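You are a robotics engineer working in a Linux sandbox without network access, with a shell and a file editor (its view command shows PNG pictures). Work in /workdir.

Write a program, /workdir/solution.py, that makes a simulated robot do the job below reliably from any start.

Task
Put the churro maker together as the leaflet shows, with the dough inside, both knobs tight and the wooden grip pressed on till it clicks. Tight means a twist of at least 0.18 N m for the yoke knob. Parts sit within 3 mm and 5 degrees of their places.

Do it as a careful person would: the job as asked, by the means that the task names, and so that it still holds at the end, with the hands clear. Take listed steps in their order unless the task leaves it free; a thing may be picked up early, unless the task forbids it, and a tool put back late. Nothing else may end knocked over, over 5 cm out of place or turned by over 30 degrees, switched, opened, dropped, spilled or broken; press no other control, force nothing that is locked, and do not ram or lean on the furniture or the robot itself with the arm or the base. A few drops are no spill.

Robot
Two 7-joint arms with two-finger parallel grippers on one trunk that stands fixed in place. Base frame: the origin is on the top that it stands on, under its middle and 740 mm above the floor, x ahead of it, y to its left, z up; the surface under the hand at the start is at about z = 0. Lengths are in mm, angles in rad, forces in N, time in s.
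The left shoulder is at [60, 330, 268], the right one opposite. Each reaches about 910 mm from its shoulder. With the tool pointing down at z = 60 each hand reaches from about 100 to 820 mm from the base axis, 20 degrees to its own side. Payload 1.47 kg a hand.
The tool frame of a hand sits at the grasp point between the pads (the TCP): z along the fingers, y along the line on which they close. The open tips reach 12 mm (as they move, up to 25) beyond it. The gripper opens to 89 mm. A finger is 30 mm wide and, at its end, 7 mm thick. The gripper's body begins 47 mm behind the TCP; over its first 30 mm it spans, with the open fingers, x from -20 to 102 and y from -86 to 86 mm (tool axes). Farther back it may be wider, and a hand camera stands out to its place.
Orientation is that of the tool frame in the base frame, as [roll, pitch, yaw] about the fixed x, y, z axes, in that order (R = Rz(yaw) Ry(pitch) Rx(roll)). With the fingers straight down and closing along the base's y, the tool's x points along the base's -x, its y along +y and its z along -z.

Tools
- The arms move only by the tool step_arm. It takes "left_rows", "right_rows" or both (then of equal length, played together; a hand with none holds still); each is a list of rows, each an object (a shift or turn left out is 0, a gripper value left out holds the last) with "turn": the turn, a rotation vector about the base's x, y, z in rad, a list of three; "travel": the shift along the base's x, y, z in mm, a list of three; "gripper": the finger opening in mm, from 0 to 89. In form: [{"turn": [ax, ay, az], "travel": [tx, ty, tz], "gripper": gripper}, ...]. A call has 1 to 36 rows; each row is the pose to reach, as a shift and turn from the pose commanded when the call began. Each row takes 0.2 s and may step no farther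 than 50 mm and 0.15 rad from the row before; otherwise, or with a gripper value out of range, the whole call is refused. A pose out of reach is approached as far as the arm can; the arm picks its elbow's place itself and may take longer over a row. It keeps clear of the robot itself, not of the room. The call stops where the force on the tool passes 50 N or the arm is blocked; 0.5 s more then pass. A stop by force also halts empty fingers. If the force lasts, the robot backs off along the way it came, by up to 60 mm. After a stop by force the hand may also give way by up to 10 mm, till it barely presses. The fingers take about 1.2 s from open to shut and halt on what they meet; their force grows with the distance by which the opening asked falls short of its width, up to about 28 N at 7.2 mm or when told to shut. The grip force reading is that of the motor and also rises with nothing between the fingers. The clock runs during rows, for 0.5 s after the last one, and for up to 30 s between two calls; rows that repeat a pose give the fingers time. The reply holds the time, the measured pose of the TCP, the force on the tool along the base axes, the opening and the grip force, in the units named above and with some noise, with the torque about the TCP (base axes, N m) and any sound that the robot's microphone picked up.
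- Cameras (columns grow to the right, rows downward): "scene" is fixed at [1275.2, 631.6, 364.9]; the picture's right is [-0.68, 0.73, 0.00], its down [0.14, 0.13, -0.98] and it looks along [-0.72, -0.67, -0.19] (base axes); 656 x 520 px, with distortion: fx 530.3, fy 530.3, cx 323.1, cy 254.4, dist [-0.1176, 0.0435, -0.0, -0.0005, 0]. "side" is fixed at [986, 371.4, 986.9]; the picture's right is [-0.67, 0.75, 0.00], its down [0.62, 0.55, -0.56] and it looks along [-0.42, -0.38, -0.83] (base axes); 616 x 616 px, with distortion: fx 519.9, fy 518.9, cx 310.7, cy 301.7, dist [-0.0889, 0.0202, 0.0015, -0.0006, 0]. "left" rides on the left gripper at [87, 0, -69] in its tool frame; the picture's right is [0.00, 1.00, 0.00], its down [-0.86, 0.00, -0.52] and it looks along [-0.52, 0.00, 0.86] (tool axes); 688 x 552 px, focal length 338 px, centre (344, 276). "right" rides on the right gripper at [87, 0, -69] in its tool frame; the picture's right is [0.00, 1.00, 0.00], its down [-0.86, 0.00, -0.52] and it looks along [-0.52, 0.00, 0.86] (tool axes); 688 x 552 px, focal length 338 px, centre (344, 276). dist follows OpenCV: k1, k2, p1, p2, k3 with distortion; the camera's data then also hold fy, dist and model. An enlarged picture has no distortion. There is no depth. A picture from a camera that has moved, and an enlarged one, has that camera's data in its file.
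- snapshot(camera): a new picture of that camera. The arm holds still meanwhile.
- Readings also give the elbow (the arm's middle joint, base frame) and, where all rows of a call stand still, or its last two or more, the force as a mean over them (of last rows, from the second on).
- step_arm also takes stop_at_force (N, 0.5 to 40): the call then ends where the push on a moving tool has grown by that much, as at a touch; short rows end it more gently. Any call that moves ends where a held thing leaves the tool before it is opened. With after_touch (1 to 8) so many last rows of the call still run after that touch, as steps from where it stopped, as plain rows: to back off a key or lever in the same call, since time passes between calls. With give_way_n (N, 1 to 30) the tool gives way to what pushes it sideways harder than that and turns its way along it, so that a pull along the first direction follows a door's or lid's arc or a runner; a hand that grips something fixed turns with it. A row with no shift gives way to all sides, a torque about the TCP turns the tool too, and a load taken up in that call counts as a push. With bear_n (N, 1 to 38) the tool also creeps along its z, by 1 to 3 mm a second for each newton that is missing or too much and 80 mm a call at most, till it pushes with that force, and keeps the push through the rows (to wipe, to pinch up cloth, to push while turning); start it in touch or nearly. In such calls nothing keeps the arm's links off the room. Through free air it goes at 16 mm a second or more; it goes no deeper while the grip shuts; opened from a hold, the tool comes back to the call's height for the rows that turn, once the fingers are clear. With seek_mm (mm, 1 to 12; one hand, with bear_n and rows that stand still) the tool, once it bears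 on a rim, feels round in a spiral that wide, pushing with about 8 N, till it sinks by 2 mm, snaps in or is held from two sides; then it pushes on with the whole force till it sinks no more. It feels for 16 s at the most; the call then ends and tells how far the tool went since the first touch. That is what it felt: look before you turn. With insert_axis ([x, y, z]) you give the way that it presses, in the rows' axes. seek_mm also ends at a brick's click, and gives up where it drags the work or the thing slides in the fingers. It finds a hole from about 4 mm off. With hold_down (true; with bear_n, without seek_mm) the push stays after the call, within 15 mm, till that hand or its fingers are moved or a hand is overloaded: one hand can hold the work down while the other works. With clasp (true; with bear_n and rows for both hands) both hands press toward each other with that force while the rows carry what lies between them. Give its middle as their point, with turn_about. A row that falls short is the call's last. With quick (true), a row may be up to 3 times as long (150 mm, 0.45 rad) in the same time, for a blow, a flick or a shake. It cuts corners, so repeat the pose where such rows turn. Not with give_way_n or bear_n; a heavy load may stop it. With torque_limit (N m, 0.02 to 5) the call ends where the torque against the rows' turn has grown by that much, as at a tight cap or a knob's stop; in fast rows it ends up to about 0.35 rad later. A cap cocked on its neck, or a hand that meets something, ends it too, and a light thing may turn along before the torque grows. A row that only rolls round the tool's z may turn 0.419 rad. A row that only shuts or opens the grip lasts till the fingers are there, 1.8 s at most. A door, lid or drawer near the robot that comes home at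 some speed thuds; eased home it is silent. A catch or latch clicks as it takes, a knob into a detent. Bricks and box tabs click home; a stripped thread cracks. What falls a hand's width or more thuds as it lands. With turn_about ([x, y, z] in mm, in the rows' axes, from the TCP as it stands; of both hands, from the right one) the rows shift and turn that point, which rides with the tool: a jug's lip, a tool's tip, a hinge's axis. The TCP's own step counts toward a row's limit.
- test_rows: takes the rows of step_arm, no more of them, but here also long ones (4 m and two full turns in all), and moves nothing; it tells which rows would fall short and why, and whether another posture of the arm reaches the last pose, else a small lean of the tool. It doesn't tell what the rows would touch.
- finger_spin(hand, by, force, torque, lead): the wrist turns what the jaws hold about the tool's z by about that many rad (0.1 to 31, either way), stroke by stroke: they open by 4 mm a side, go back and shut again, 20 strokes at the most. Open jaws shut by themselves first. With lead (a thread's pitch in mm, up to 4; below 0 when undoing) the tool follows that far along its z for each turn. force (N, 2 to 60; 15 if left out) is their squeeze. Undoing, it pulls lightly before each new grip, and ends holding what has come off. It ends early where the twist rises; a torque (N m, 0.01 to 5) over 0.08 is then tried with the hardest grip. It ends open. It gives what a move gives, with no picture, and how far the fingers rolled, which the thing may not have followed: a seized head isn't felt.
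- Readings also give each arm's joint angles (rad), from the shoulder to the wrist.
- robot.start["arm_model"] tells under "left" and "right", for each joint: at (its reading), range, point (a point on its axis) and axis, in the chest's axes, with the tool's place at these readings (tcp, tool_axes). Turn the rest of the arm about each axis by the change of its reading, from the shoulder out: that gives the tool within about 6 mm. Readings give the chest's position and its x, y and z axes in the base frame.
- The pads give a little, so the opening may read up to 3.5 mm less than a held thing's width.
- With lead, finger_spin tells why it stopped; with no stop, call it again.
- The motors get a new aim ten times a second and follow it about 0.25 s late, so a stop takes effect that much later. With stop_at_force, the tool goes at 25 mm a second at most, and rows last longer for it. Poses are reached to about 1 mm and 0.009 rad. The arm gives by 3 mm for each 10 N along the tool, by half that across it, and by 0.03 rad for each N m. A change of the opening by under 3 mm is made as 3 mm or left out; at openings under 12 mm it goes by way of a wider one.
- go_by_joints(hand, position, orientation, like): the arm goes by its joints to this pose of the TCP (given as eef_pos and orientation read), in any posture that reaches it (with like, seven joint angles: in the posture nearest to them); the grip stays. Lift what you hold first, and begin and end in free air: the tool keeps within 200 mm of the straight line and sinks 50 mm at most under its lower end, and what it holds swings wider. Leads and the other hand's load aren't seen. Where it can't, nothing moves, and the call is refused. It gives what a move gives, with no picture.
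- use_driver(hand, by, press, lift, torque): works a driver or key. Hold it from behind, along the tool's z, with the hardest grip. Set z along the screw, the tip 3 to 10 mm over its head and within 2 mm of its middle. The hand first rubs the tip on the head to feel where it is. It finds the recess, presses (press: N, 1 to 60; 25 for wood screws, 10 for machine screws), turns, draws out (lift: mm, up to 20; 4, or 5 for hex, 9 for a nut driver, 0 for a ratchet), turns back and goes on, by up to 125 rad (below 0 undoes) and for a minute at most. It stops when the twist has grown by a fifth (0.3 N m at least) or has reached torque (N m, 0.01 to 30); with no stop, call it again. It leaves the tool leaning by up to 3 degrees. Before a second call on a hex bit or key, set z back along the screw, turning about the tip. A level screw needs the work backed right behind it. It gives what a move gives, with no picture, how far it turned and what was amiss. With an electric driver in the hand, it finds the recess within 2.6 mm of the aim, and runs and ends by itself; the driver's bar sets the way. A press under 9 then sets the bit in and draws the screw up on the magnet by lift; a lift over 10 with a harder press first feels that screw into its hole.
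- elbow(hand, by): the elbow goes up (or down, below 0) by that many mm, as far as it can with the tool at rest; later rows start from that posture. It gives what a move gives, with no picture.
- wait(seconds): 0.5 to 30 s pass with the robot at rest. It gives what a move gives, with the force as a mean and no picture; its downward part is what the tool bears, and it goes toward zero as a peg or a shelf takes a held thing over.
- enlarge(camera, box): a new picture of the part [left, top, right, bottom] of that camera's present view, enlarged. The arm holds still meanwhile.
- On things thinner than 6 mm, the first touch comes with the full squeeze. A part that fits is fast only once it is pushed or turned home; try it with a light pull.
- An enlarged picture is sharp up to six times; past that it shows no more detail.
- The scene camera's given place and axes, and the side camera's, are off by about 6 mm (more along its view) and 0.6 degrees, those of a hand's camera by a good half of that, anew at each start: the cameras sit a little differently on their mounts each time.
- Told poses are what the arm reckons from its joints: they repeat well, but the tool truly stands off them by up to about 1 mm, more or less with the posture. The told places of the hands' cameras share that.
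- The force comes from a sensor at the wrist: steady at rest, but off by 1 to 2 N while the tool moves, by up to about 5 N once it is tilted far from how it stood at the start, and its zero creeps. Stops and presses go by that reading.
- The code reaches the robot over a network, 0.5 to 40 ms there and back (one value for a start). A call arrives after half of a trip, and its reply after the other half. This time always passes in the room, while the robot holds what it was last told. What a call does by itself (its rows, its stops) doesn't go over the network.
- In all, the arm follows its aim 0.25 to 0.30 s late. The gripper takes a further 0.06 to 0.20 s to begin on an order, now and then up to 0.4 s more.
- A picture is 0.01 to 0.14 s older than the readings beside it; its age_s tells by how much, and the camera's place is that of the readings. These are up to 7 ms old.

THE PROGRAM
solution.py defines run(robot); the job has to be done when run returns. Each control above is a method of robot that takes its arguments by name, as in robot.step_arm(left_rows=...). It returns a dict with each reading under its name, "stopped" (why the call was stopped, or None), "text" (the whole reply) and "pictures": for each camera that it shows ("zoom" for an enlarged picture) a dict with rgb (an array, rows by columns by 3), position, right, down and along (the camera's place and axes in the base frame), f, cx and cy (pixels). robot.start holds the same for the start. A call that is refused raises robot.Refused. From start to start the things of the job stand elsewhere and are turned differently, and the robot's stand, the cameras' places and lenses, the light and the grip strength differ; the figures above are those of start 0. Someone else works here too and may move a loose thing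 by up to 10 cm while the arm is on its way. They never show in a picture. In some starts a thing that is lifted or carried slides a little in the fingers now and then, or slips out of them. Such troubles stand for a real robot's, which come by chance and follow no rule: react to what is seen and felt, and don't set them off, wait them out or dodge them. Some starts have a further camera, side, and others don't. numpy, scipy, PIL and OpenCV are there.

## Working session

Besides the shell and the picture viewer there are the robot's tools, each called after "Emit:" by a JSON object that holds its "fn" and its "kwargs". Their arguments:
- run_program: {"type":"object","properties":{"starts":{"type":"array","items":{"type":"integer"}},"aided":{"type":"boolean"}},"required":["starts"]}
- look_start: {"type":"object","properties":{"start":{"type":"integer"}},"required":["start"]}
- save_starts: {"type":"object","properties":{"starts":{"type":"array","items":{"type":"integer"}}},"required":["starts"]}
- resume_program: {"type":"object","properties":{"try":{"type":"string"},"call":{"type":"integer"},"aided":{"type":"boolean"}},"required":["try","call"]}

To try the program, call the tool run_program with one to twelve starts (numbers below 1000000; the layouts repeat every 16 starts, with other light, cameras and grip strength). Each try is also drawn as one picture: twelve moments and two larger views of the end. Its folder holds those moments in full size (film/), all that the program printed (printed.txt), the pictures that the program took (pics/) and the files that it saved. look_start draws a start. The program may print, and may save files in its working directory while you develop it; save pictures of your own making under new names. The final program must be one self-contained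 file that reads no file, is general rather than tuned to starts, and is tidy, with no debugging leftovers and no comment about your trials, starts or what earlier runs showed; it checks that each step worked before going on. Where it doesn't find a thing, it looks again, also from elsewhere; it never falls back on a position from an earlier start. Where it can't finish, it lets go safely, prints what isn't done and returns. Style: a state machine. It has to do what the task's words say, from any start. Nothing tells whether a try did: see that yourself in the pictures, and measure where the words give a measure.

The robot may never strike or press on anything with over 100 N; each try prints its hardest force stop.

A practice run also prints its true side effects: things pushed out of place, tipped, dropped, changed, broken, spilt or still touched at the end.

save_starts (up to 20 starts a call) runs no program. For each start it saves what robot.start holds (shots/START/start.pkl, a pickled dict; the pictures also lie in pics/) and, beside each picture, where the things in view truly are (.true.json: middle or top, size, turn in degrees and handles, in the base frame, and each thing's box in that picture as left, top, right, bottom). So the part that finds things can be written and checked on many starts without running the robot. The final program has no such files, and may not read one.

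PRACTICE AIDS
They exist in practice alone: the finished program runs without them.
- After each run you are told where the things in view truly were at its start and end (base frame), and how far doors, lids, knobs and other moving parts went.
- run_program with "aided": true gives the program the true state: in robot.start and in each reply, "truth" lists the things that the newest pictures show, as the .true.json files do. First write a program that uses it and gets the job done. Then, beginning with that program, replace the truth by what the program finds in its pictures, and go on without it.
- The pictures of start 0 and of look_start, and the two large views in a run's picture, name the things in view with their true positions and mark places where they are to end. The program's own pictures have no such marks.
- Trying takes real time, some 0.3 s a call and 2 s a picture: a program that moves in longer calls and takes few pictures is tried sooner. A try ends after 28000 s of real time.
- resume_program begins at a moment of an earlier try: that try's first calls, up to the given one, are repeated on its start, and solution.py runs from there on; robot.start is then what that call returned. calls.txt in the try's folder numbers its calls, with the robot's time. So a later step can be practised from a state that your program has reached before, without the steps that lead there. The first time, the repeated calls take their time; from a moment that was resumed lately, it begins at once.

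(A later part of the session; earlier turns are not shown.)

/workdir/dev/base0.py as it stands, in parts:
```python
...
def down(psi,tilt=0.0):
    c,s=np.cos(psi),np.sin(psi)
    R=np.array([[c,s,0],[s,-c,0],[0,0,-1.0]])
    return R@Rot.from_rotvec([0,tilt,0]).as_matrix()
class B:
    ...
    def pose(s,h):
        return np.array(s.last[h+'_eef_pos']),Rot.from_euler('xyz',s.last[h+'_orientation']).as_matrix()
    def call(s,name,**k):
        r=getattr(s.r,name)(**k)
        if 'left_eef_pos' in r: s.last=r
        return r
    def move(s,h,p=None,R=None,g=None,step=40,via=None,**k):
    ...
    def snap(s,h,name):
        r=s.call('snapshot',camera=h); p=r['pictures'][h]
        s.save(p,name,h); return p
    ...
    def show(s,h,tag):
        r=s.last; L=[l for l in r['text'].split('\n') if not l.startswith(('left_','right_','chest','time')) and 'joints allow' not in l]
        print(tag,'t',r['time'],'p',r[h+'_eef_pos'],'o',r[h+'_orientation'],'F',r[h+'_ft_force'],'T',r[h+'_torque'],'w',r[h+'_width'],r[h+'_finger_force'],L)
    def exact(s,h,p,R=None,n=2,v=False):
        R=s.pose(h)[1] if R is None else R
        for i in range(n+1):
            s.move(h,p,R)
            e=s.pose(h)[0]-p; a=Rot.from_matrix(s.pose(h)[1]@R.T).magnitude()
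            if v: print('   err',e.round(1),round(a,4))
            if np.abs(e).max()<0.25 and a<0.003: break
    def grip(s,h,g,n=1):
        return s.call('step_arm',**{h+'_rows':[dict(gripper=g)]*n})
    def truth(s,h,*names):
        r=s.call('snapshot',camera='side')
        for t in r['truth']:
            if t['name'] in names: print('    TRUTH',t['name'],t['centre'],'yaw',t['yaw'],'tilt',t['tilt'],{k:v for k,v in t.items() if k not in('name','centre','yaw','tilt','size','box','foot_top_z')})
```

View /workdir/m.png

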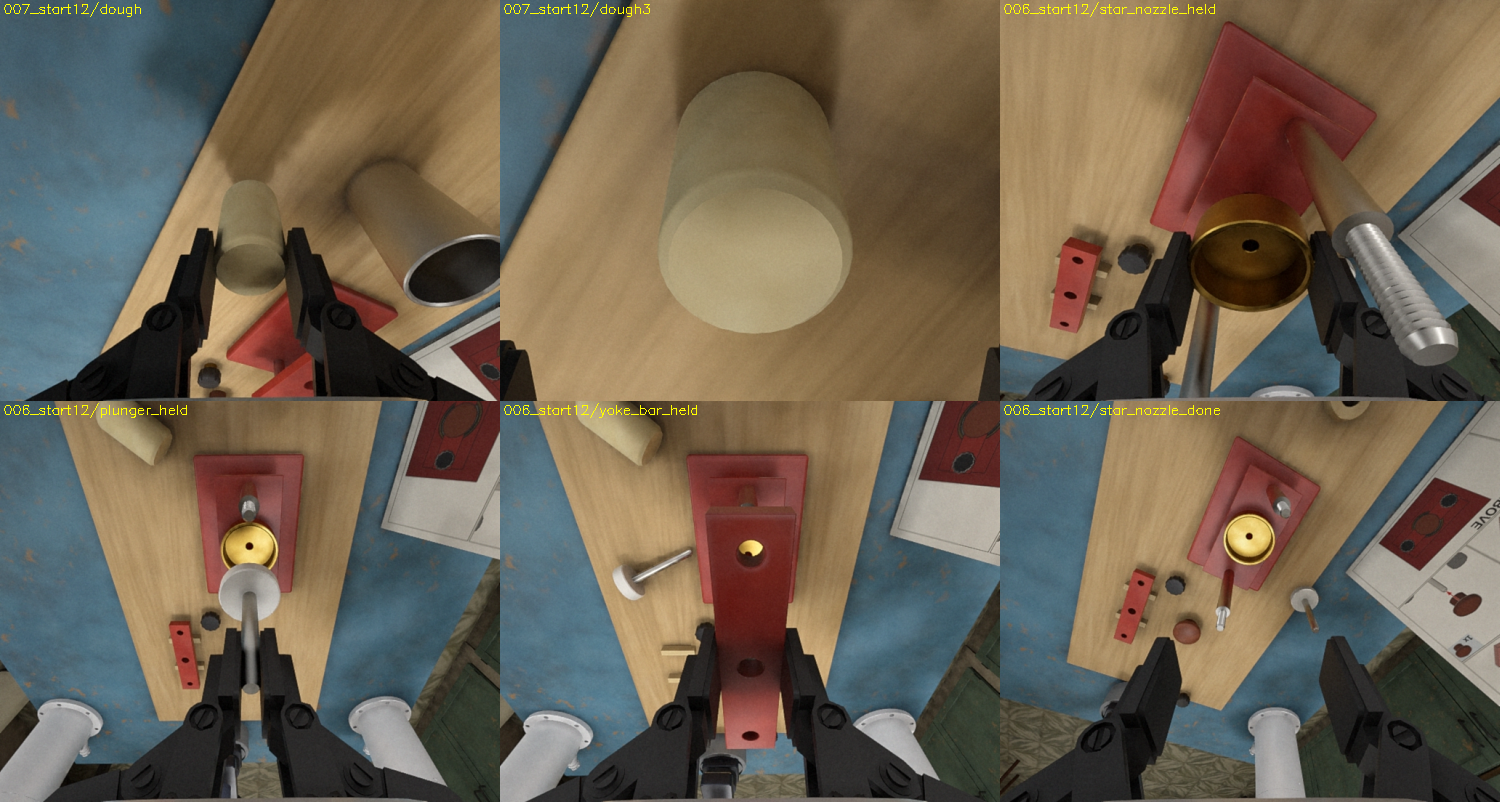

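Emit:
{"fn": "run_program", "kwargs": {"starts": [28], "aided": true}}

```text
start 28: the program ran to its end; ended at 114 s after 94 calls; force stops 0; side effects: none; picture: runs/008_start28/film.png
truly, at the start (base frame, mm): star nozzle middle [681.0, -134.0, 34.0], turned -103.0 degrees; dough barrel middle [640.0, 8.0, 55.0], turned 110.0 degrees; roll of dough middle [595.0, 99.0, 41.0], turned 74.0 degrees; plunger middle [397.0, -188.0, 57.0], turned -44.0 degrees; yoke bar middle [260.0, 50.0, 30.0], turned 180.0 degrees; yoke knob middle [74.0, -97.0, 23.0], turned -15.0 degrees; yoke knob middle [330.0, 4.0, 23.0], turned 87.0 degrees; plunger grip middle [258.0, -42.0, 29.0], turned 131.0 degrees; churro maker frame middle [460.0, -55.0, 98.0], turned -180.0 degrees; churro work board middle [460.0, -25.0, 19.0], turned -180.0 degrees; leaflet middle [669.0, -328.0, 133.0], turned 178.0 degrees
truly, at the end (base frame, mm): star nozzle middle [459.0, -54.0, 68.0], turned -135.0 degrees; dough barrel middle [460.0, -55.0, 115.0], turned 70.0 degrees; roll of dough middle [461.0, -55.0, 101.0], turned 64.0 degrees; plunger middle [459.0, -55.0, 175.0], turned -44.0 degrees; yoke bar middle [459.0, -55.0, 163.0], turned -179.0 degrees; yoke knob middle [74.0, -97.0, 23.0], turned -15.0 degrees; yoke knob middle [330.0, 4.0, 23.0], turned 87.0 degrees; plunger grip middle [258.0, -42.0, 29.0], turned 131.0 degrees; churro maker frame middle [460.0, -55.0, 98.0], turned 180.0 degrees; churro work board middle [460.0, -25.0, 19.0], turned -180.0 degrees; leaflet middle [669.0, -328.0, 133.0], turned 178.0 degrees
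 [-0.02, -0.01, 0.0] w 36.0 2.6 []
lifted t 60.5 p [594.3, 99.1, 135.7] o [3.14, 0.002, 0.52] F [-0.5, 0.3, -0.5] T [-0.04, -0.07, -0.01] w 36.0 2.6 []
over t 65.8 p [459.9, -54.1, 221.7] o [-3.141, 0.001, 0.349] F [-0.3, -0.1, -0.5] T [0.02, -0.04, -0.01] w 36.0 2.4 []
down t 69.0 p [460.3, -54.9, 184.0] o [3.14, 0.001, 0.347] F [-0.4, 0.2, -0.5] T [-0.02, -0.06, -0.01] w 36.0 1.7 []
    TRUTH roll of dough [461.0, -55.0, 149.0] yaw 64.0 tilt 0 {}
open t 70.2 p [460.4, -54.9, 184.1] o [-3.141, 0.001, 0.347] F [-0.2, -0.1, 0.2] T [0.01, -0.02, 0.0] w 50.8 0.2 []
    TRUTH roll of dough [461.0, -55.0, 101.0] yaw 64.0 tilt 0 {}
plunger closed t 78.7 p [397.4, -188.2, 102.3] o [3.138, 0.0, 0.002] F [-0.2, 0.0, 0.5] T [0.02, -0.05, -0.01] w 9.5 27.9 []
lifted t 80.0 p [396.9, -188.4, 162.5] o [3.136, 0.0, 0.002] F [-0.2, 0.0, -0.5] T [0.01, -0.03, -0.01] w 9.5 27.4 []
over t 86.1 p [459.8, -55.3, 256.0] o [-3.137, 0.0, 0.0] F [-0.5, 0.5, -0.5] T [-0.06, -0.07, -0.01] w 9.5 28.1 []
down t 89.7 p [459.5, -55.3, 220.0] o [-3.137, 0.0, 0.0] F [0.1, 0.1, -0.4] T [0.01, -0.03, 0.0] w 9.5 28.0 ["stopped in row 14 (right hand): the force on the tool changed by as much as was asked; the commanded pose now lies on the row's line, as far along as the tool got"]
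    TRUTH plunger [459.0, -55.0, 175.0] yaw -44.0 tilt 0 {}
open t 90.8 p [459.4, -55.4, 219.9] o [-3.137, 0.0, 0.0] F [-0.3, 0.1, 0.1] T [0.0, -0.03, -0.01] w 21.6 0.1 []
    TRUTH plunger [459.0, -55.0, 175.0] yaw -44.0 tilt 0 {}
yoke bar closed t 99.8 p [260.1, 49.9, 49.4] o [-3.14, -0.002, -0.002] F [-0.9, -0.5, 0.9] T [-0.05, 0.07, 0.01] w 30.1 28.2 []
lifted t 101.1 p [260.6, 50.0, 109.4] o [-3.14, -0.002, -0.002] F [-0.1, -0.2, -1.3] T [0.03, -0.02, -0.01] w 30.1 27.4 []
over t 106.3 p [460.5, -54.3, 238.9] o [3.133, 0.0, 0.007] F [-0.1, -0.4, -1.0] T [0.07, -0.02, 0.0] w 30.1 27.9 []
down t 109.7 p [460.3, -55.3, 198.9] o [3.133, 0.0, 0.007] F [-0.4, -0.1, -0.8] T [0.03, -0.05, -0.01] w 30.1 28.4 []
    TRUTH yoke bar [460.0, -55.0, 180.0] yaw -179.0 tilt 1 {}
down t 111.8 p [459.6, -55.4, 182.7] o [3.133, 0.0, 0.007] F [-0.4, 0.0, 0.7] T [0.05, -0.16, 0.01] w 30.1 28.1 ["stopped in row 7 (right hand): the force on the tool changed by as much as was asked; the commanded pose now lies on the row's line, as far along as the tool got"]
open t 112.9 p [459.6, -55.5, 182.7] o [3.133, 0.0, 0.007] F [-0.6, 0.2, 0.3] T [-0.03, -0.08, 0.0] w 42.5 0.1 []
    TRUTH yoke bar [459.0, -55.0, 163.0] yaw -179.0 tilt 0 {}
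```

```bash
cd /workdir; cat dev/base0.py > solution.py; cat >> solution.py <<'E'
def run(robot):
    b=B(robot); h='right'
    F=np.array([460,-55.])
    def over(P,z,psi):
        p,_=b.pose(h); b.move(h,[p[0],p[1],300]); b.move(h,[P[0],P[1],300],down(np.radians(psi))); b.exact(h,[P[0],P[1],z],down(np.radians(psi)),n=1)
    def do(name,P,z,psi,w,Q,zq,psiq,wg=0,f=5):
        b.grip(h,min(89,w+12))
        over(P,z,psi)
        b.grip(h,wg); b.show(h,name+' closed')
        b.move(h,b.pose(h)[0]+[0,0,60],step=20); b.show(h,'lifted')
        over(Q,zq+20,psiq); b.show(h,'over'); b.snap(h,name.replace(' ','_')+'_held')
        b.move(h,[Q[0],Q[1],zq-8],step=2,stop_at_force=f); b.show(h,'down')
        b.truth(h,name)
    def rel(name,w):
        b.grip(h,w+12); b.show(h,'open')
        p,_=b.pose(h); b.move(h,[p[0],p[1],290]); b.truth(h,name); b.snap(h,name.replace(' ','_')+'_done')
    for P,Q in [([330,4],F+[55,0]),([74,-97],F-[55,0])]:
        do('yoke knob',P,20+24.5,30,29,Q,183+8+24.5,0)
        for i in range(5):
            r=b.call('finger_spin',hand=h,by=31,lead=1.25,torque=0.3); b.show(h,'spin'); print({k:v for k,v in r.items() if not k.startswith(('left_','right_','chest','text'))})
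            b.truth(h,'yoke knob')
            if r['stopped']: break
        rel('yoke knob',29)
    do('plunger grip',[258,-42],26+23.5,30,46,F,220+14+23.5-10,0,f=8)
    for i in range(3):
        b.move(h,b.pose(h)[0]-[0,0,12],step=1,stop_at_force=15); b.show(h,'press'); b.truth(h,'plunger grip','plunger')
    rel('plunger grip',46)
E
```

```text
(no output)
```

Emit:
{"fn": "resume_program", "kwargs": {"try": "008_start28", "call": 94, "aided": true}}

```text
start 28: the program ran to its end; ended at 377 s after 67 calls; force stops 0; side effects: none; picture: runs/009_start28/film.png
truly, at the start (base frame, mm): star nozzle middle [681.0, -134.0, 34.0], turned -103.0 degrees; dough barrel middle [640.0, 8.0, 55.0], turned 110.0 degrees; roll of dough middle [595.0, 99.0, 41.0], turned 74.0 degrees; plunger middle [397.0, -188.0, 57.0], turned -44.0 degrees; yoke bar middle [260.0, 50.0, 30.0], turned 180.0 degrees; yoke knob middle [74.0, -97.0, 23.0], turned -15.0 degrees; yoke knob middle [330.0, 4.0, 23.0], turned 87.0 degrees; plunger grip middle [258.0, -42.0, 29.0], turned 131.0 degrees; churro maker frame middle [460.0, -55.0, 98.0], turned -180.0 degrees; churro work board middle [460.0, -25.0, 19.0], turned -180.0 degrees; leaflet middle [669.0, -328.0, 133.0], turned 178.0 degrees
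truly, at the end (base frame, mm): star nozzle middle [459.0, -54.0, 68.0], turned -135.0 degrees; dough barrel middle [460.0, -54.0, 115.0], turned 70.0 degrees; roll of dough middle [461.0, -55.0, 101.0], turned 64.0 degrees; plunger middle [459.0, -55.0, 175.0], turned -44.0 degrees; yoke bar middle [459.0, -55.0, 163.0], turned -180.0 degrees; yoke knob middle [404.0, -55.0, 180.0], turned -56.0 degrees; yoke knob middle [451.0, 282.0, 13.0], turned -86.0 degrees; plunger grip middle [459.0, -55.0, 223.0], turned 101.0 degrees; churro maker frame middle [460.0, -55.0, 98.0], turned 180.0 degrees; churro work board middle [460.0, -25.0, 19.0], turned 180.0 degrees; leaflet middle [669.0, -328.0, 133.0], turned 178.0 degrees
foot_top_z': [12.0, 183.0]}, {'name': 'churro work board', 'centre': [460.0, -25.0, 19.0], 'size': [800.0, 330.0, 38.0], 'yaw': 180.0, 'tilt': 0, 'foot_top_z': [0.0, 38.0]}, {'name': 'leaflet', 'centre': [669.0, -328.0, 133.0], 'size': [420.0, 193.0, 265.0], 'yaw': 178.0, 'tilt': 0, 'foot_top_z': [0.0, 265.0]}], 'pictures': {}}
    TRUTH yoke knob [404.0, -55.0, 180.0] yaw -56.0 tilt 0 {}
    TRUTH yoke knob [451.0, 282.0, 13.0] yaw -86.0 tilt 54 {}
open t 345.6 p [403.7, -55.3, 203.3] o [-3.136, -0.005, 0.216] F [-0.1, -0.1, 0.0] T [0.03, 0.0, -0.01] w 41.2 0.2 []
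    TRUTH yoke knob [404.0, -55.0, 180.0] yaw -56.0 tilt 0 {}
    TRUTH yoke knob [451.0, 282.0, 13.0] yaw -86.0 tilt 54 {}
plunger grip closed t 355.7 p [257.8, -42.2, 49.9] o [3.141, 0.002, 0.525] F [-0.1, -0.1, 0.4] T [0.03, -0.02, 0.0] w 45.2 27.6 []
lifted t 357.0 p [257.1, -42.0, 110.0] o [-3.14, 0.002, 0.525] F [-0.1, -0.1, -0.7] T [0.02, -0.01, -0.01] w 45.2 27.5 []
over t 363.4 p [460.5, -54.6, 267.5] o [3.135, 0.0, -0.005] F [0.1, 0.0, -0.1] T [0.01, 0.02, 0.0] w 45.2 27.3 []
down t 367.1 p [459.9, -54.8, 241.4] o [3.136, 0.0, -0.005] F [-0.5, 0.0, 2.4] T [-0.01, 0.01, 0.0] w 45.2 28.1 []
    TRUTH plunger grip [460.0, -55.0, 221.0] yaw 100.0 tilt 0 {}
press t 370.0 p [460.6, -53.9, 233.7] o [3.138, -0.006, -0.005] F [-1.2, -0.6, 10.5] T [-0.01, 0.04, -0.01] w 45.2 26.9 []
    TRUTH plunger [460.0, -54.0, 164.0] yaw -44.0 tilt 0 {}
    TRUTH plunger grip [461.0, -54.0, 213.0] yaw 101.0 tilt 0 {}
press t 371.9 p [460.6, -53.5, 239.2] o [3.138, -0.011, -0.005] F [-0.1, -0.2, 4.1] T [0.11, -0.08, 0.0] w 44.8 27.6 ['heard: snap', "stopped in row 6 (right hand): the force on the tool changed by as much as was asked; the commanded pose now lies on the row's line, as far along as the tool got"]
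    TRUTH plunger [460.0, -54.0, 172.0] yaw -44.0 tilt 1 {}
    TRUTH plunger grip [461.0, -54.0, 220.0] yaw 101.0 tilt 1 {}
press t 374.5 p [460.7, -53.8, 240.6] o [3.138, -0.012, -0.007] F [1.0, 0.6, 2.0] T [0.06, -0.09, -0.01] w 44.8 27.7 ["stopped in row 11 (right hand): the force on the tool changed by as much as was asked; the commanded pose now lies on the row's line, as far along as the tool got"]
    TRUTH plunger [460.0, -54.0, 173.0] yaw -44.0 tilt 1 {}
    TRUTH plunger grip [460.0, -54.0, 221.0] yaw 101.0 tilt 1 {}
open t 375.7 p [459.6, -54.7, 239.8] o [3.14, 0.0, -0.007] F [-0.2, 0.1, 0.5] T [0.0, -0.03, 0.0] w 57.6 0.0 []
    TRUTH plunger grip [459.0, -55.0, 223.0] yaw 101.0 tilt 0 {}
```

```bash
cd /workdir; cat runs/009*/printed.txt | cut -c1-520 | head -40
```

```text
yoke knob closed t 121.1 p [331.0, 4.2, 45.7] o [-3.142, 0.002, 0.527] F [-0.4, 0.1, 0.3] T [-0.01, -0.04, -0.01] w 28.4 27.4 []
lifted t 122.2 p [330.2, 3.9, 105.1] o [-3.14, 0.004, 0.527] F [-0.2, -0.2, -0.1] T [0.03, -0.02, -0.01] w 28.4 27.8 []
over t 127.2 p [514.8, -55.1, 234.9] o [3.136, 0.0, -0.007] F [0.1, 0.0, 0.3] T [0.01, 0.02, -0.01] w 28.4 28.0 []
down t 130.3 p [516.2, -55.3, 215.6] o [3.136, -0.002, -0.009] F [2.6, 0.6, -1.4] T [0.02, -0.1, -0.01] w 28.4 27.4 ["stopped in row 13 (right hand): the force on the tool changed by as much as was asked; the commanded pose now lies on the row's line, as far along as the tool got"]
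    TRUTH yoke knob [74.0, -97.0, 23.0] yaw -15.0 tilt 0 {}
    TRUTH yoke knob [515.0, -55.0, 192.0] yaw 56.0 tilt 0 {}
spin t 150.9 p [512.8, -49.8, 215.7] o [-3.141, 0.0, 1.04] F [-0.1, -0.2, 0.3] T [0.05, -0.01, 0.0] w 0.0 21.7 ['fingers rolled: 2.094', 'strokes: 2', 'stopped: the grip shut on nothing']
{'stopped': 'the grip shut on nothing', 'time': 150.9, 'fingers rolled': 2.094, 'strokes': 2, 'truth': [{'name': 'star nozzle', 'centre': [459.0, -54.0, 68.0], 'size': [58.0, 58.0, 44.0], 'yaw': -135.0, 'tilt': 0, 'foot_top_z': [46.0, 90.0]}, {'name': 'dough barrel', 'centre': [460.0, -55.0, 115.0], 'size': [50.0, 50.0, 85.0], 'yaw': 70.0, 'tilt': 0, 'foot_top_z': [72.0, 157.0]}, {'name': 'roll of dough', 'centre': [461.0, -55.0, 101.0], 'size': [39.0, 39.0, 58.0], 'yaw': 64.0, 'tilt': 0, 'foot_top_z': [72.0, 130.0
    TRUTH yoke knob [74.0, -97.0, 23.0] yaw -15.0 tilt 0 {}
    TRUTH yoke knob [451.0, 282.0, 13.0] yaw -86.0 tilt 54 {}
open t 152.2 p [512.8, -49.7, 215.7] o [-3.141, 0.0, 1.04] F [-0.5, -0.2, 0.1] T [0.04, -0.06, -0.01] w 41.2 0.1 []
    TRUTH yoke knob [74.0, -97.0, 23.0] yaw -15.0 tilt 0 {}
    TRUTH yoke knob [451.0, 282.0, 13.0] yaw -86.0 tilt 54 {}
yoke knob closed t 162.2 p [74.4, -95.6, 44.7] o [-3.138, -0.003, 0.52] F [-0.3, -0.2, -0.2] T [0.04, -0.03, -0.01] w 28.8 27.8 []
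lifted t 163.4 p [74.6, -97.0, 104.4] o [-3.138, -0.002, 0.522] F [-0.2, 0.2, -0.1] T [-0.02, -0.03, -0.01] w 28.8 27.7 []
over t 170.6 p [405.7, -55.0, 235.1] o [-3.141, 0.003, -0.003] F [-0.6, 0.1, 0.3] T [0.0, -0.08, -0.01] w 28.8 27.7 []
down t 174.1 p [405.1, -55.2, 209.2] o [-3.141, 0.003, -0.003] F [-0.1, -0.6, 0.6] T [0.06, -0.02, -0.01] w 28.8 28.3 ["stopped in row 14 (right hand): the force on the tool changed by as much as was asked; the commanded pose now lies on the row's line, as far along as the tool got"]
    TRUTH yoke knob [404.0, -55.0, 187.0] yaw -45.0 tilt 0 {}
    TRUTH yoke knob [451.0, 282.0, 13.0] yaw -86.0 tilt 54 {}
spin t 236.5 p [403.8, -55.8, 205.9] o [3.134, 0.009, -1.932] F [-0.4, 0.0, 0.1] T [0.01, -0.05, -0.01] w 43.9 0.0 ['fingers rolled: 17.628', 'strokes: 7']
{'stopped': None, 'time': 236.5, 'fingers rolled': 17.628, 'strokes': 7, 'truth': [{'name': 'star nozzle', 'centre': [459.0, -54.0, 68.0], 'size': [58.0, 58.0, 44.0], 'yaw': -135.0, 'tilt': 0, 'foot_top_z': [46.0, 90.0]}, {'name': 'dough barrel', 'centre': [460.0, -54.0, 115.0], 'size': [50.0, 50.0, 85.0], 'yaw': 70.0, 'tilt': 0, 'foot_top_z': [72.0, 157.0]}, {'name': 'roll of dough', 'centre': [461.0, -55.0, 101.0], 'size': [39.0, 39.0, 58.0], 'yaw': 64.0, 'tilt': 0, 'foot_top_z': [72.0, 130.0]}, {'name': 'plunger
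    TRUTH yoke knob [404.0, -55.0, 184.0] yaw 24.0 tilt 0 {}
    TRUTH yoke knob [451.0, 282.0, 13.0] yaw -86.0 tilt 54 {}
spin t 300.1 p [404.0, -55.4, 203.1] o [3.14, 0.003, -2.105] F [-0.1, -0.1, 0.5] T [0.02, 0.0, 0.0] w 43.9 0.0 ['fingers rolled: 15.882', 'strokes: 6']
{'stopped': None, 'time': 300.1, 'fingers rolled': 15.882, 'strokes': 6, 'truth': [{'name': 'star nozzle', 'centre': [459.0, -54.0, 68.0], 'size': [58.0, 58.0, 44.0], 'yaw': -135.0, 'tilt': 0, 'foot_top_z': [46.0, 90.0]}, {'name': 'dough barrel', 'centre': [460.0, -54.0, 115.0], 'size': [50.0, 50.0, 85.0], 'yaw': 70.0, 'tilt': 0, 'foot_top_z': [72.0, 157.0]}, {'name': 'roll of dough', 'centre': [461.0, -55.0, 101.0], 'size': [39.0, 39.0, 58.0], 'yaw': 64.0, 'tilt': 0, 'foot_top_z': [72.0, 130.0]}, {'name': 'plunger
    TRUTH yoke knob [404.0, -55.0, 181.0] yaw -166.0 tilt 0 {}
    TRUTH yoke knob [451.0, 282.0, 13.0] yaw -86.0 tilt 54 {}
spin t 344.2 p [403.7, -55.3, 203.3] o [-3.136, -0.005, 0.216] F [0.1, 0.0, 0.2] T [0.02, 0.02, -0.01] w 43.9 0.0 ['fingers rolled: 4.608', 'strokes: 5', 'stopped: the twist at the wrist rose to the torque asked for']
{'stopped': 'the twist at the wrist rose to the torque asked for', 'time': 344.2, 'fingers rolled': 4.608, 'strokes': 5, 'truth': [{'name': 'star nozzle', 'centre': [459.0, -54.0, 68.0], 'size': [58.0, 58.0, 44.0], 'yaw': -135.0, 'tilt': 0, 'foot_top_z': [46.0, 90.0]}, {'name': 'dough barrel', 'centre': [460.0, -54.0, 115.0], 'size': [50.0, 50.0, 85.0], 'yaw': 70.0, 'tilt': 0, 'foot_top_z': [72.0, 157.0]}, {'name': 'roll of dough', 'centre': [461.0, -55.0, 101.0], 'size': [39.0, 39.0, 58.0], 'yaw': 64.0, 'tilt': 0,
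    TRUTH yoke knob [404.0, -55.0, 180.0] yaw -56.0 tilt 0 {}
    TRUTH yoke knob [451.0, 282.0, 13.0] yaw -86.0 tilt 54 {}
open t 345.6 p [403.7, -55.3, 203.3] o [-3.136, -0.005, 0.216] F [-0.1, -0.1, 0.0] T [0.03, 0.0, -0.01] w 41.2 0.2 []
    TRUTH yoke knob [404.0, -55.0, 180.0] yaw -56.0 tilt 0 {}
    TRUTH yoke knob [451.0, 282.0, 13.0] yaw -86.0 tilt 54 {}
plunger grip closed t 355.7 p [257.8, -42.2, 49.9] o [3.141, 0.002, 0.525] F [-0.1, -0.1, 0.4] T [0.03, -0.02, 0.0] w 45.2 27.6 []
lifted t 357.0 p [257.1, -42.0, 110.0] o [-3.14, 0.002, 0.525] F [-0.1, -0.1, -0.7] T [0.02, -0.01, -0.01] w 45.2 27.5 []
over t 363.4 p [460.5, -54.6, 267.5] o [3.135, 0.0, -0.005] F [0.1, 0.0, -0.1] T [0.01, 0.02, 0.0] w 45.2 27.3 []
down t 367.1 p [459.9, -54.8, 241.4] o [3.136, 0.0, -0.005] F [-0.5, 0.0, 2.4] T [-0.01, 0.01, 0.0] w 45.2 28.1 []
    TRUTH plunger grip [460.0, -55.0, 221.0] yaw 100.0 tilt 0 {}
press t 370.0 p [460.6, -53.9, 233.7] o [3.138, -0.006, -0.005] F [-1.2, -0.6, 10.5] T [-0.01, 0.04, -0.01] w 45.2 26.9 []
```

```bash
cd /workdir
cat > dev/p1_geom.py <<'E'
"""Puts the churro maker together: nozzle, barrel, dough, plunger, yoke, two knobs, grip.

Lengths are in mm, angles in rad, forces in N. Poses are 4x4 matrices in the robot's base frame.
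A part's own frame has its origin in the middle of its foot and z along its axis.
"""
from dataclasses import dataclass
from functools import lru_cache
from itertools import product

import cv2
import numpy as np
from scipy.spatial.transform import Rotation

UP = np.array([0.0, 0.0, 1.0])


# ---------------------------------------------------------------- geometry

def unit(v):
    return v / np.maximum(np.linalg.norm(v, axis=-1, keepdims=True), 1e-9)


def wrap(angle):
    return (angle + np.pi) % (2 * np.pi) - np.pi


def turn(vector):
    return cv2.Rodrigues(np.asarray(vector, float))[0]


def turn_between(a, b):
    """The rotation vector that takes the axes b to the axes a."""
    return Rotation.from_matrix(a[:3, :3] @ b[:3, :3].T).as_rotvec()


def pose(place=(0, 0, 0), axes=np.eye(3)):
    result = np.eye(4)
    result[:3, :3], result[:3, 3] = axes, place
    return result


def inverse(p):
    return pose(-p[:3, :3].T @ p[:3, 3], p[:3, :3].T)


def shifted(p, by):
    return pose(p[:3, 3] + by, p[:3, :3])


def apply(p, points):
    return np.asarray(points, float) @ p[:3, :3].T + p[:3, 3]


def lean_to(direction):
    """The level rotation vector that takes UP to the direction."""
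    axis = np.cross(UP, direction)
    size = np.linalg.norm(axis)
    return (axis / size if size > 1e-9 else np.array([1.0, 0, 0])) * np.arctan2(size, direction[2])


def tilt_of(p):
    return np.arccos(np.clip(p[2, 2], -1, 1))


def heading(vector):
    return np.arctan2(vector[1], vector[0])


def tool_axes(yaw, lean=(0, 0, 0)):
    """Fingers down with the camera's side toward yaw, then leant by a level rotation vector."""
    return turn(lean) @ turn(UP * yaw) @ np.diag([1.0, -1.0, -1.0])


def yaw_and_lean(tool):
    lean = lean_to(-tool[:3, 2])
    return heading(turn(-lean) @ tool[:3, 0]), lean


def circle(radius, height, count, x=0.0):
    angle = np.arange(count) * 2 * np.pi / count
    return np.column_stack([x + radius * np.cos(angle), radius * np.sin(angle), np.full(count, float(height))])


def between(a, b, step):
    """Points strictly between a and b, about a step apart."""
    count = max(1, int(np.linalg.norm(b - a) / step))
    return a + (b - a) * ((np.arange(count) + 0.5) / count)[:, None]
E
cat > dev/collect.py <<'E'
import pickle,time
def run(robot):
    last=[robot.start]; out=[]
    def cur(h): return pose(last[0][h+'_eef_pos'],Rotation.from_euler('xyz',last[0][h+'_orientation']).as_matrix())
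    SH={'left':np.array([60,330,268.]),'right':np.array([60,-330,268.])}
    def go(h,T):
        A=cur(h); y0,l0=yaw_and_lean(A); y1,l1=yaw_and_lean(T)
        r0,r1=heading(A[:3,3]-SH[h]),heading(T[:3,3]-SH[h])
        y0=r0+wrap(y0-r0); y1=r1+wrap(y1-r1)
        n=int(max(np.linalg.norm(T[:3,3]-A[:3,3])/45,np.hypot(y1-y0,np.linalg.norm(l1-l0))/0.12))+1
        P=[pose(A[:3,3]+(T[:3,3]-A[:3,3])*s,tool_axes(y0+(y1-y0)*s,l0+(l1-l0)*s)) for s in np.arange(1,n+1)/n]
        for i in range(0,n,20):
            last[0]=robot.step_arm(**{h+'_rows':[dict(travel=list(p[:3,3]-A[:3,3]),turn=list(turn_between(p,A))) for p in P[i:i+20]]})
            A=P[min(n,i+20)-1]
        e=np.linalg.norm(cur(h)[:3,3]-T[:3,3])
        if e>4 or last[0]['stopped']: print('short',h,T[:3,3],e,last[0]['stopped'])
    def keep(tag,h,r,key):
        out.append(dict(tag=tag,hand=h,pic=r['pictures'][key],truth=r.get('truth'),tool=cur(h),width=r[h+'_width'] if h+'_width' in r else None)); return r['pictures'][key]
    def snap(tag,h): return keep(tag,h,robot.snapshot(camera=h),h)
    def zoom(tag,h,P,rad):
        T=cur(h); C=T@pose([87,0,-69],np.array([[0,1,0],[-.855,0,-.5187],[-.5187,0,.855]]).T)
        d=apply(inverse(C),P); u,v,w=344+337.6*d[0]/d[2],276+337.6*d[1]/d[2],337.6*rad/d[2]
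        keep(tag,h,robot.enlarge(camera=h,box=[int(max(0,u-w*1.25)),int(max(0,v-w)),int(min(688,u+w*1.25)),int(min(552,v+w))]),'zoom')
    truth=robot.start['truth']
    F=np.array([t['centre'] for t in truth if 'frame' in t['name']][0])
    park=lambda h: pose([230,np.sign(SH[h][1])*400,330],tool_axes(0))
    go('left',pose([300,330,330],tool_axes(np.radians(-120))))
    h='right'
    go(h,pose([330,-40,330],tool_axes(0,[0,-0.1,0]))); snap('survey0',h)
    go(h,pose([540,-40,330],tool_axes(0,[0,-0.15,0]))); snap('survey1',h)
    go(h,pose([690,-40,310],tool_axes(0,[0,-0.5,0]))); snap('survey2',h)
    for h in ('right','left'):
        for k,a in enumerate((-2.0,0,2.0)):
            go(h,pose([F[0],F[1],270],tool_axes(heading(F-SH[h])+a))); zoom('cal%d'%k,h,[F[0],F[1],85],125)
        for t in sorted(truth,key=lambda t:-t['centre'][0]):
            P=np.array(t['centre'])
            if t['size'][0]>150 or (P[1]>20)!=(h=='left'): continue
            rad=heading(P-SH[h]); far=np.hypot(*(P-SH[h])[:2])
            for k,(a,z) in enumerate(((-0.6,240),(0.5,215 if abs(P[0]-F[0])<170 or far>640 else 150))):
                lean=np.clip((far-600)/350,0,.7); out_=np.array([np.cos(rad),np.sin(rad),0])
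                R=tool_axes(rad+a*(1-lean)-(0.5*np.sign(rad) if P[0]<200 else 0),np.cross(out_,UP)*lean)
                p=P-R[:,2]*(z-P[2])/R[2,2]*-1*(1 if lean<.01 else .8); p[2]=z
                c=cur(h)
                if k==0 and c[2,3]<230: go(h,shifted(c,[0,0,240-c[2,3]]))
                go(h,pose(p,R))
                if k==0: snap('look '+t['name'],h)
                zoom('close%d '%k+t['name'],h,P,max(t['size'])*.6+15)
        c=cur(h); go(h,shifted(c,[0,0,270-c[2,3]]))
        if h=='right': go(h,pose([300,-330,330],tool_axes(np.radians(0))))
    pickle.dump(dict(shots=out,truth=truth),open('data.pkl','wb'))
E
cat dev/p1_geom.py dev/collect.py > solution.py
```

```text
(no output)
```

Emit:
{"fn": "run_program", "kwargs": {"starts": [0,1,4,5], "aided": true}}

```text
start 0: the program ran to its end; ended at 90 s after 70 calls; force stops 0; side effects: none; picture: runs/010_start0/film.png
truly, at the start (base frame, mm): star nozzle middle [643.0, -154.0, 34.0], turned 99.0 degrees; dough barrel middle [864.0, -12.0, 55.0], turned 70.0 degrees; roll of dough middle [634.0, 111.0, 41.0], turned 166.0 degrees; plunger middle [307.0, -160.0, 57.0], turned 77.0 degrees; yoke bar middle [310.0, 50.0, 30.0], turned -180.0 degrees; yoke knob middle [161.0, -135.0, 23.0], turned -35.0 degrees; yoke knob middle [263.0, -11.0, 23.0], turned -102.0 degrees; plunger grip middle [132.0, 9.0, 29.0], turned 175.0 degrees; churro maker frame middle [510.0, -55.0, 98.0], turned -180.0 degrees; churro work board middle [510.0, -25.0, 19.0], turned -180.0 degrees; leaflet middle [771.0, -320.0, 133.0], turned -178.0 degrees
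truly, at the end (base frame, mm): star nozzle middle [643.0, -154.0, 34.0], turned 99.0 degrees; dough barrel middle [864.0, -12.0, 55.0], turned 70.0 degrees; roll of dough middle [634.0, 111.0, 41.0], turned 166.0 degrees; plunger middle [307.0, -160.0, 57.0], turned 77.0 degrees; yoke bar middle [310.0, 50.0, 30.0], turned -180.0 degrees; yoke knob middle [161.0, -135.0, 23.0], turned -35.0 degrees; yoke knob middle [263.0, -11.0, 23.0], turned -102.0 degrees; plunger grip middle [132.0, 9.0, 29.0], turned 175.0 degrees; churro maker frame middle [510.0, -55.0, 98.0], turned -180.0 degrees; churro work board middle [510.0, -25.0, 19.0], turned -180.0 degrees

start 1: the program ran to its end; ended at 96 s after 70 calls; force stops 0; side effects: none; picture: runs/010_start1/film.png
truly, at the start (base frame, mm): star nozzle middle [732.0, -145.0, 34.0], turned 162.0 degrees; dough barrel middle [695.0, -4.0, 55.0], turned 70.0 degrees; roll of dough middle [577.0, 55.0, 41.0], turned 27.0 degrees; plunger middle [323.0, -221.0, 49.0], turned -14.0 degrees; yoke bar middle [310.0, 50.0, 30.0], turned -180.0 degrees; yoke knob middle [376.0, -2.0, 23.0], turned -137.0 degrees; yoke knob middle [90.0, -70.0, 13.0], turned -82.0 degrees; plunger grip middle [180.0, -135.0, 29.0], turned 1.0 degrees; churro maker frame middle [510.0, -55.0, 98.0], turned -180.0 degrees; churro work board middle [510.0, -25.0, 19.0], turned -180.0 degrees
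truly, at the end (base frame, mm): star nozzle middle [732.0, -145.0, 34.0], turned 162.0 degrees; dough barrel middle [695.0, -4.0, 55.0], turned 70.0 degrees; roll of dough middle [577.0, 55.0, 41.0], turned 27.0 degrees; plunger middle [323.0, -221.0, 49.0], turned -14.0 degrees; yoke bar middle [310.0, 50.0, 30.0], turned -180.0 degrees; yoke knob middle [376.0, -2.0, 23.0], turned -137.0 degrees; yoke knob middle [90.0, -70.0, 13.0], turned -82.0 degrees; plunger grip middle [180.0, -135.0, 29.0], turned 1.0 degrees; churro maker frame middle [510.0, -55.0, 98.0], turned -180.0 degrees; churro work board middle [510.0, -25.0, 19.0], turned -180.0 degrees

start 4: the program ran to its end; ended at 94 s after 70 calls; force stops 0; side effects: none; picture: runs/010_start4/film.png
truly, at the start (base frame, mm): star nozzle middle [456.0, -211.0, 20.0], turned 27.0 degrees; dough barrel middle [776.0, 18.0, 55.0], turned 165.0 degrees; roll of dough middle [537.0, 83.0, 41.0], turned 110.0 degrees; plunger middle [550.0, -180.0, 57.0], turned 8.0 degrees; yoke bar middle [310.0, 50.0, 30.0], turned -180.0 degrees; yoke knob middle [175.0, -129.0, 23.0], turned -32.0 degrees; yoke knob middle [175.0, -77.0, 23.0], turned 3.0 degrees; plunger grip middle [256.0, -88.0, 29.0], turned 84.0 degrees; churro maker frame middle [510.0, -55.0, 98.0], turned -180.0 degrees; churro work board middle [510.0, -25.0, 19.0], turned -180.0 degrees
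truly, at the end (base frame, mm): star nozzle middle [456.0, -211.0, 20.0], turned 27.0 degrees; dough barrel middle [776.0, 18.0, 55.0], turned 165.0 degrees; roll of dough middle [537.0, 83.0, 41.0], turned 110.0 degrees; plunger middle [550.0, -180.0, 57.0], turned 8.0 degrees; yoke bar middle [310.0, 50.0, 30.0], turned -180.0 degrees; yoke knob middle [175.0, -129.0, 23.0], turned -32.0 degrees; yoke knob middle [175.0, -77.0, 23.0], turned 3.0 degrees; plunger grip middle [256.0, -88.0, 29.0], turned 84.0 degrees; churro maker frame middle [510.0, -55.0, 98.0], turned -180.0 degrees; churro work board middle [510.0, -25.0, 19.0], turned -180.0 degrees

start 5: the program ran to its end; ended at 90 s after 70 calls; force stops 0; side effects: none; picture: runs/010_start5/film.png
truly, at the start (base frame, mm): star nozzle middle [693.0, -148.0, 32.0], turned 87.0 degrees; dough barrel middle [814.0, -22.0, 55.0], turned 14.0 degrees; roll of dough middle [702.0, 63.0, 41.0], turned -146.0 degrees; plunger middle [306.0, -148.0, 57.0], turned 132.0 degrees; yoke bar middle [310.0, 50.0, 30.0], turned 180.0 degrees; yoke knob middle [180.0, -180.0, 23.0], turned -28.0 degrees; yoke knob middle [235.0, -211.0, 13.0], turned 2.0 degrees; plunger grip middle [121.0, -72.0, 29.0], turned 99.0 degrees; churro maker frame middle [510.0, -55.0, 98.0], turned 180.0 degrees; churro work board middle [510.0, -25.0, 19.0], turned 180.0 degrees
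truly, at the end (base frame, mm): star nozzle middle [693.0, -148.0, 32.0], turned 87.0 degrees; dough barrel middle [814.0, -22.0, 55.0], turned 14.0 degrees; roll of dough middle [702.0, 63.0, 41.0], turned -146.0 degrees; plunger middle [306.0, -148.0, 57.0], turned 132.0 degrees; yoke bar middle [310.0, 50.0, 30.0], turned 180.0 degrees; yoke knob middle [180.0, -180.0, 23.0], turned -28.0 degrees; yoke knob middle [235.0, -211.0, 13.0], turned 2.0 degrees; plunger grip middle [121.0, -72.0, 29.0], turned 99.0 degrees; churro maker frame middle [510.0, -55.0, 98.0], turned 180.0 degrees; churro work board middle [510.0, -25.0, 19.0], turned 180.0 degrees
```

```bash
cd /workdir; ls -la runs/01*/data.pkl
```

```text
-rw-r--r-- 1 agent agent 37667742 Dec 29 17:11 runs/010_start0/data.pkl
-rw-r--r-- 1 agent agent 37666884 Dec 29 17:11 runs/010_start1/data.pkl
-rw-r--r-- 1 agent agent 37667899 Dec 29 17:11 runs/010_start4/data.pkl
-rw-r--r-- 1 agent agent 37667722 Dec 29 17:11 runs/010_start5/data.pkl
```

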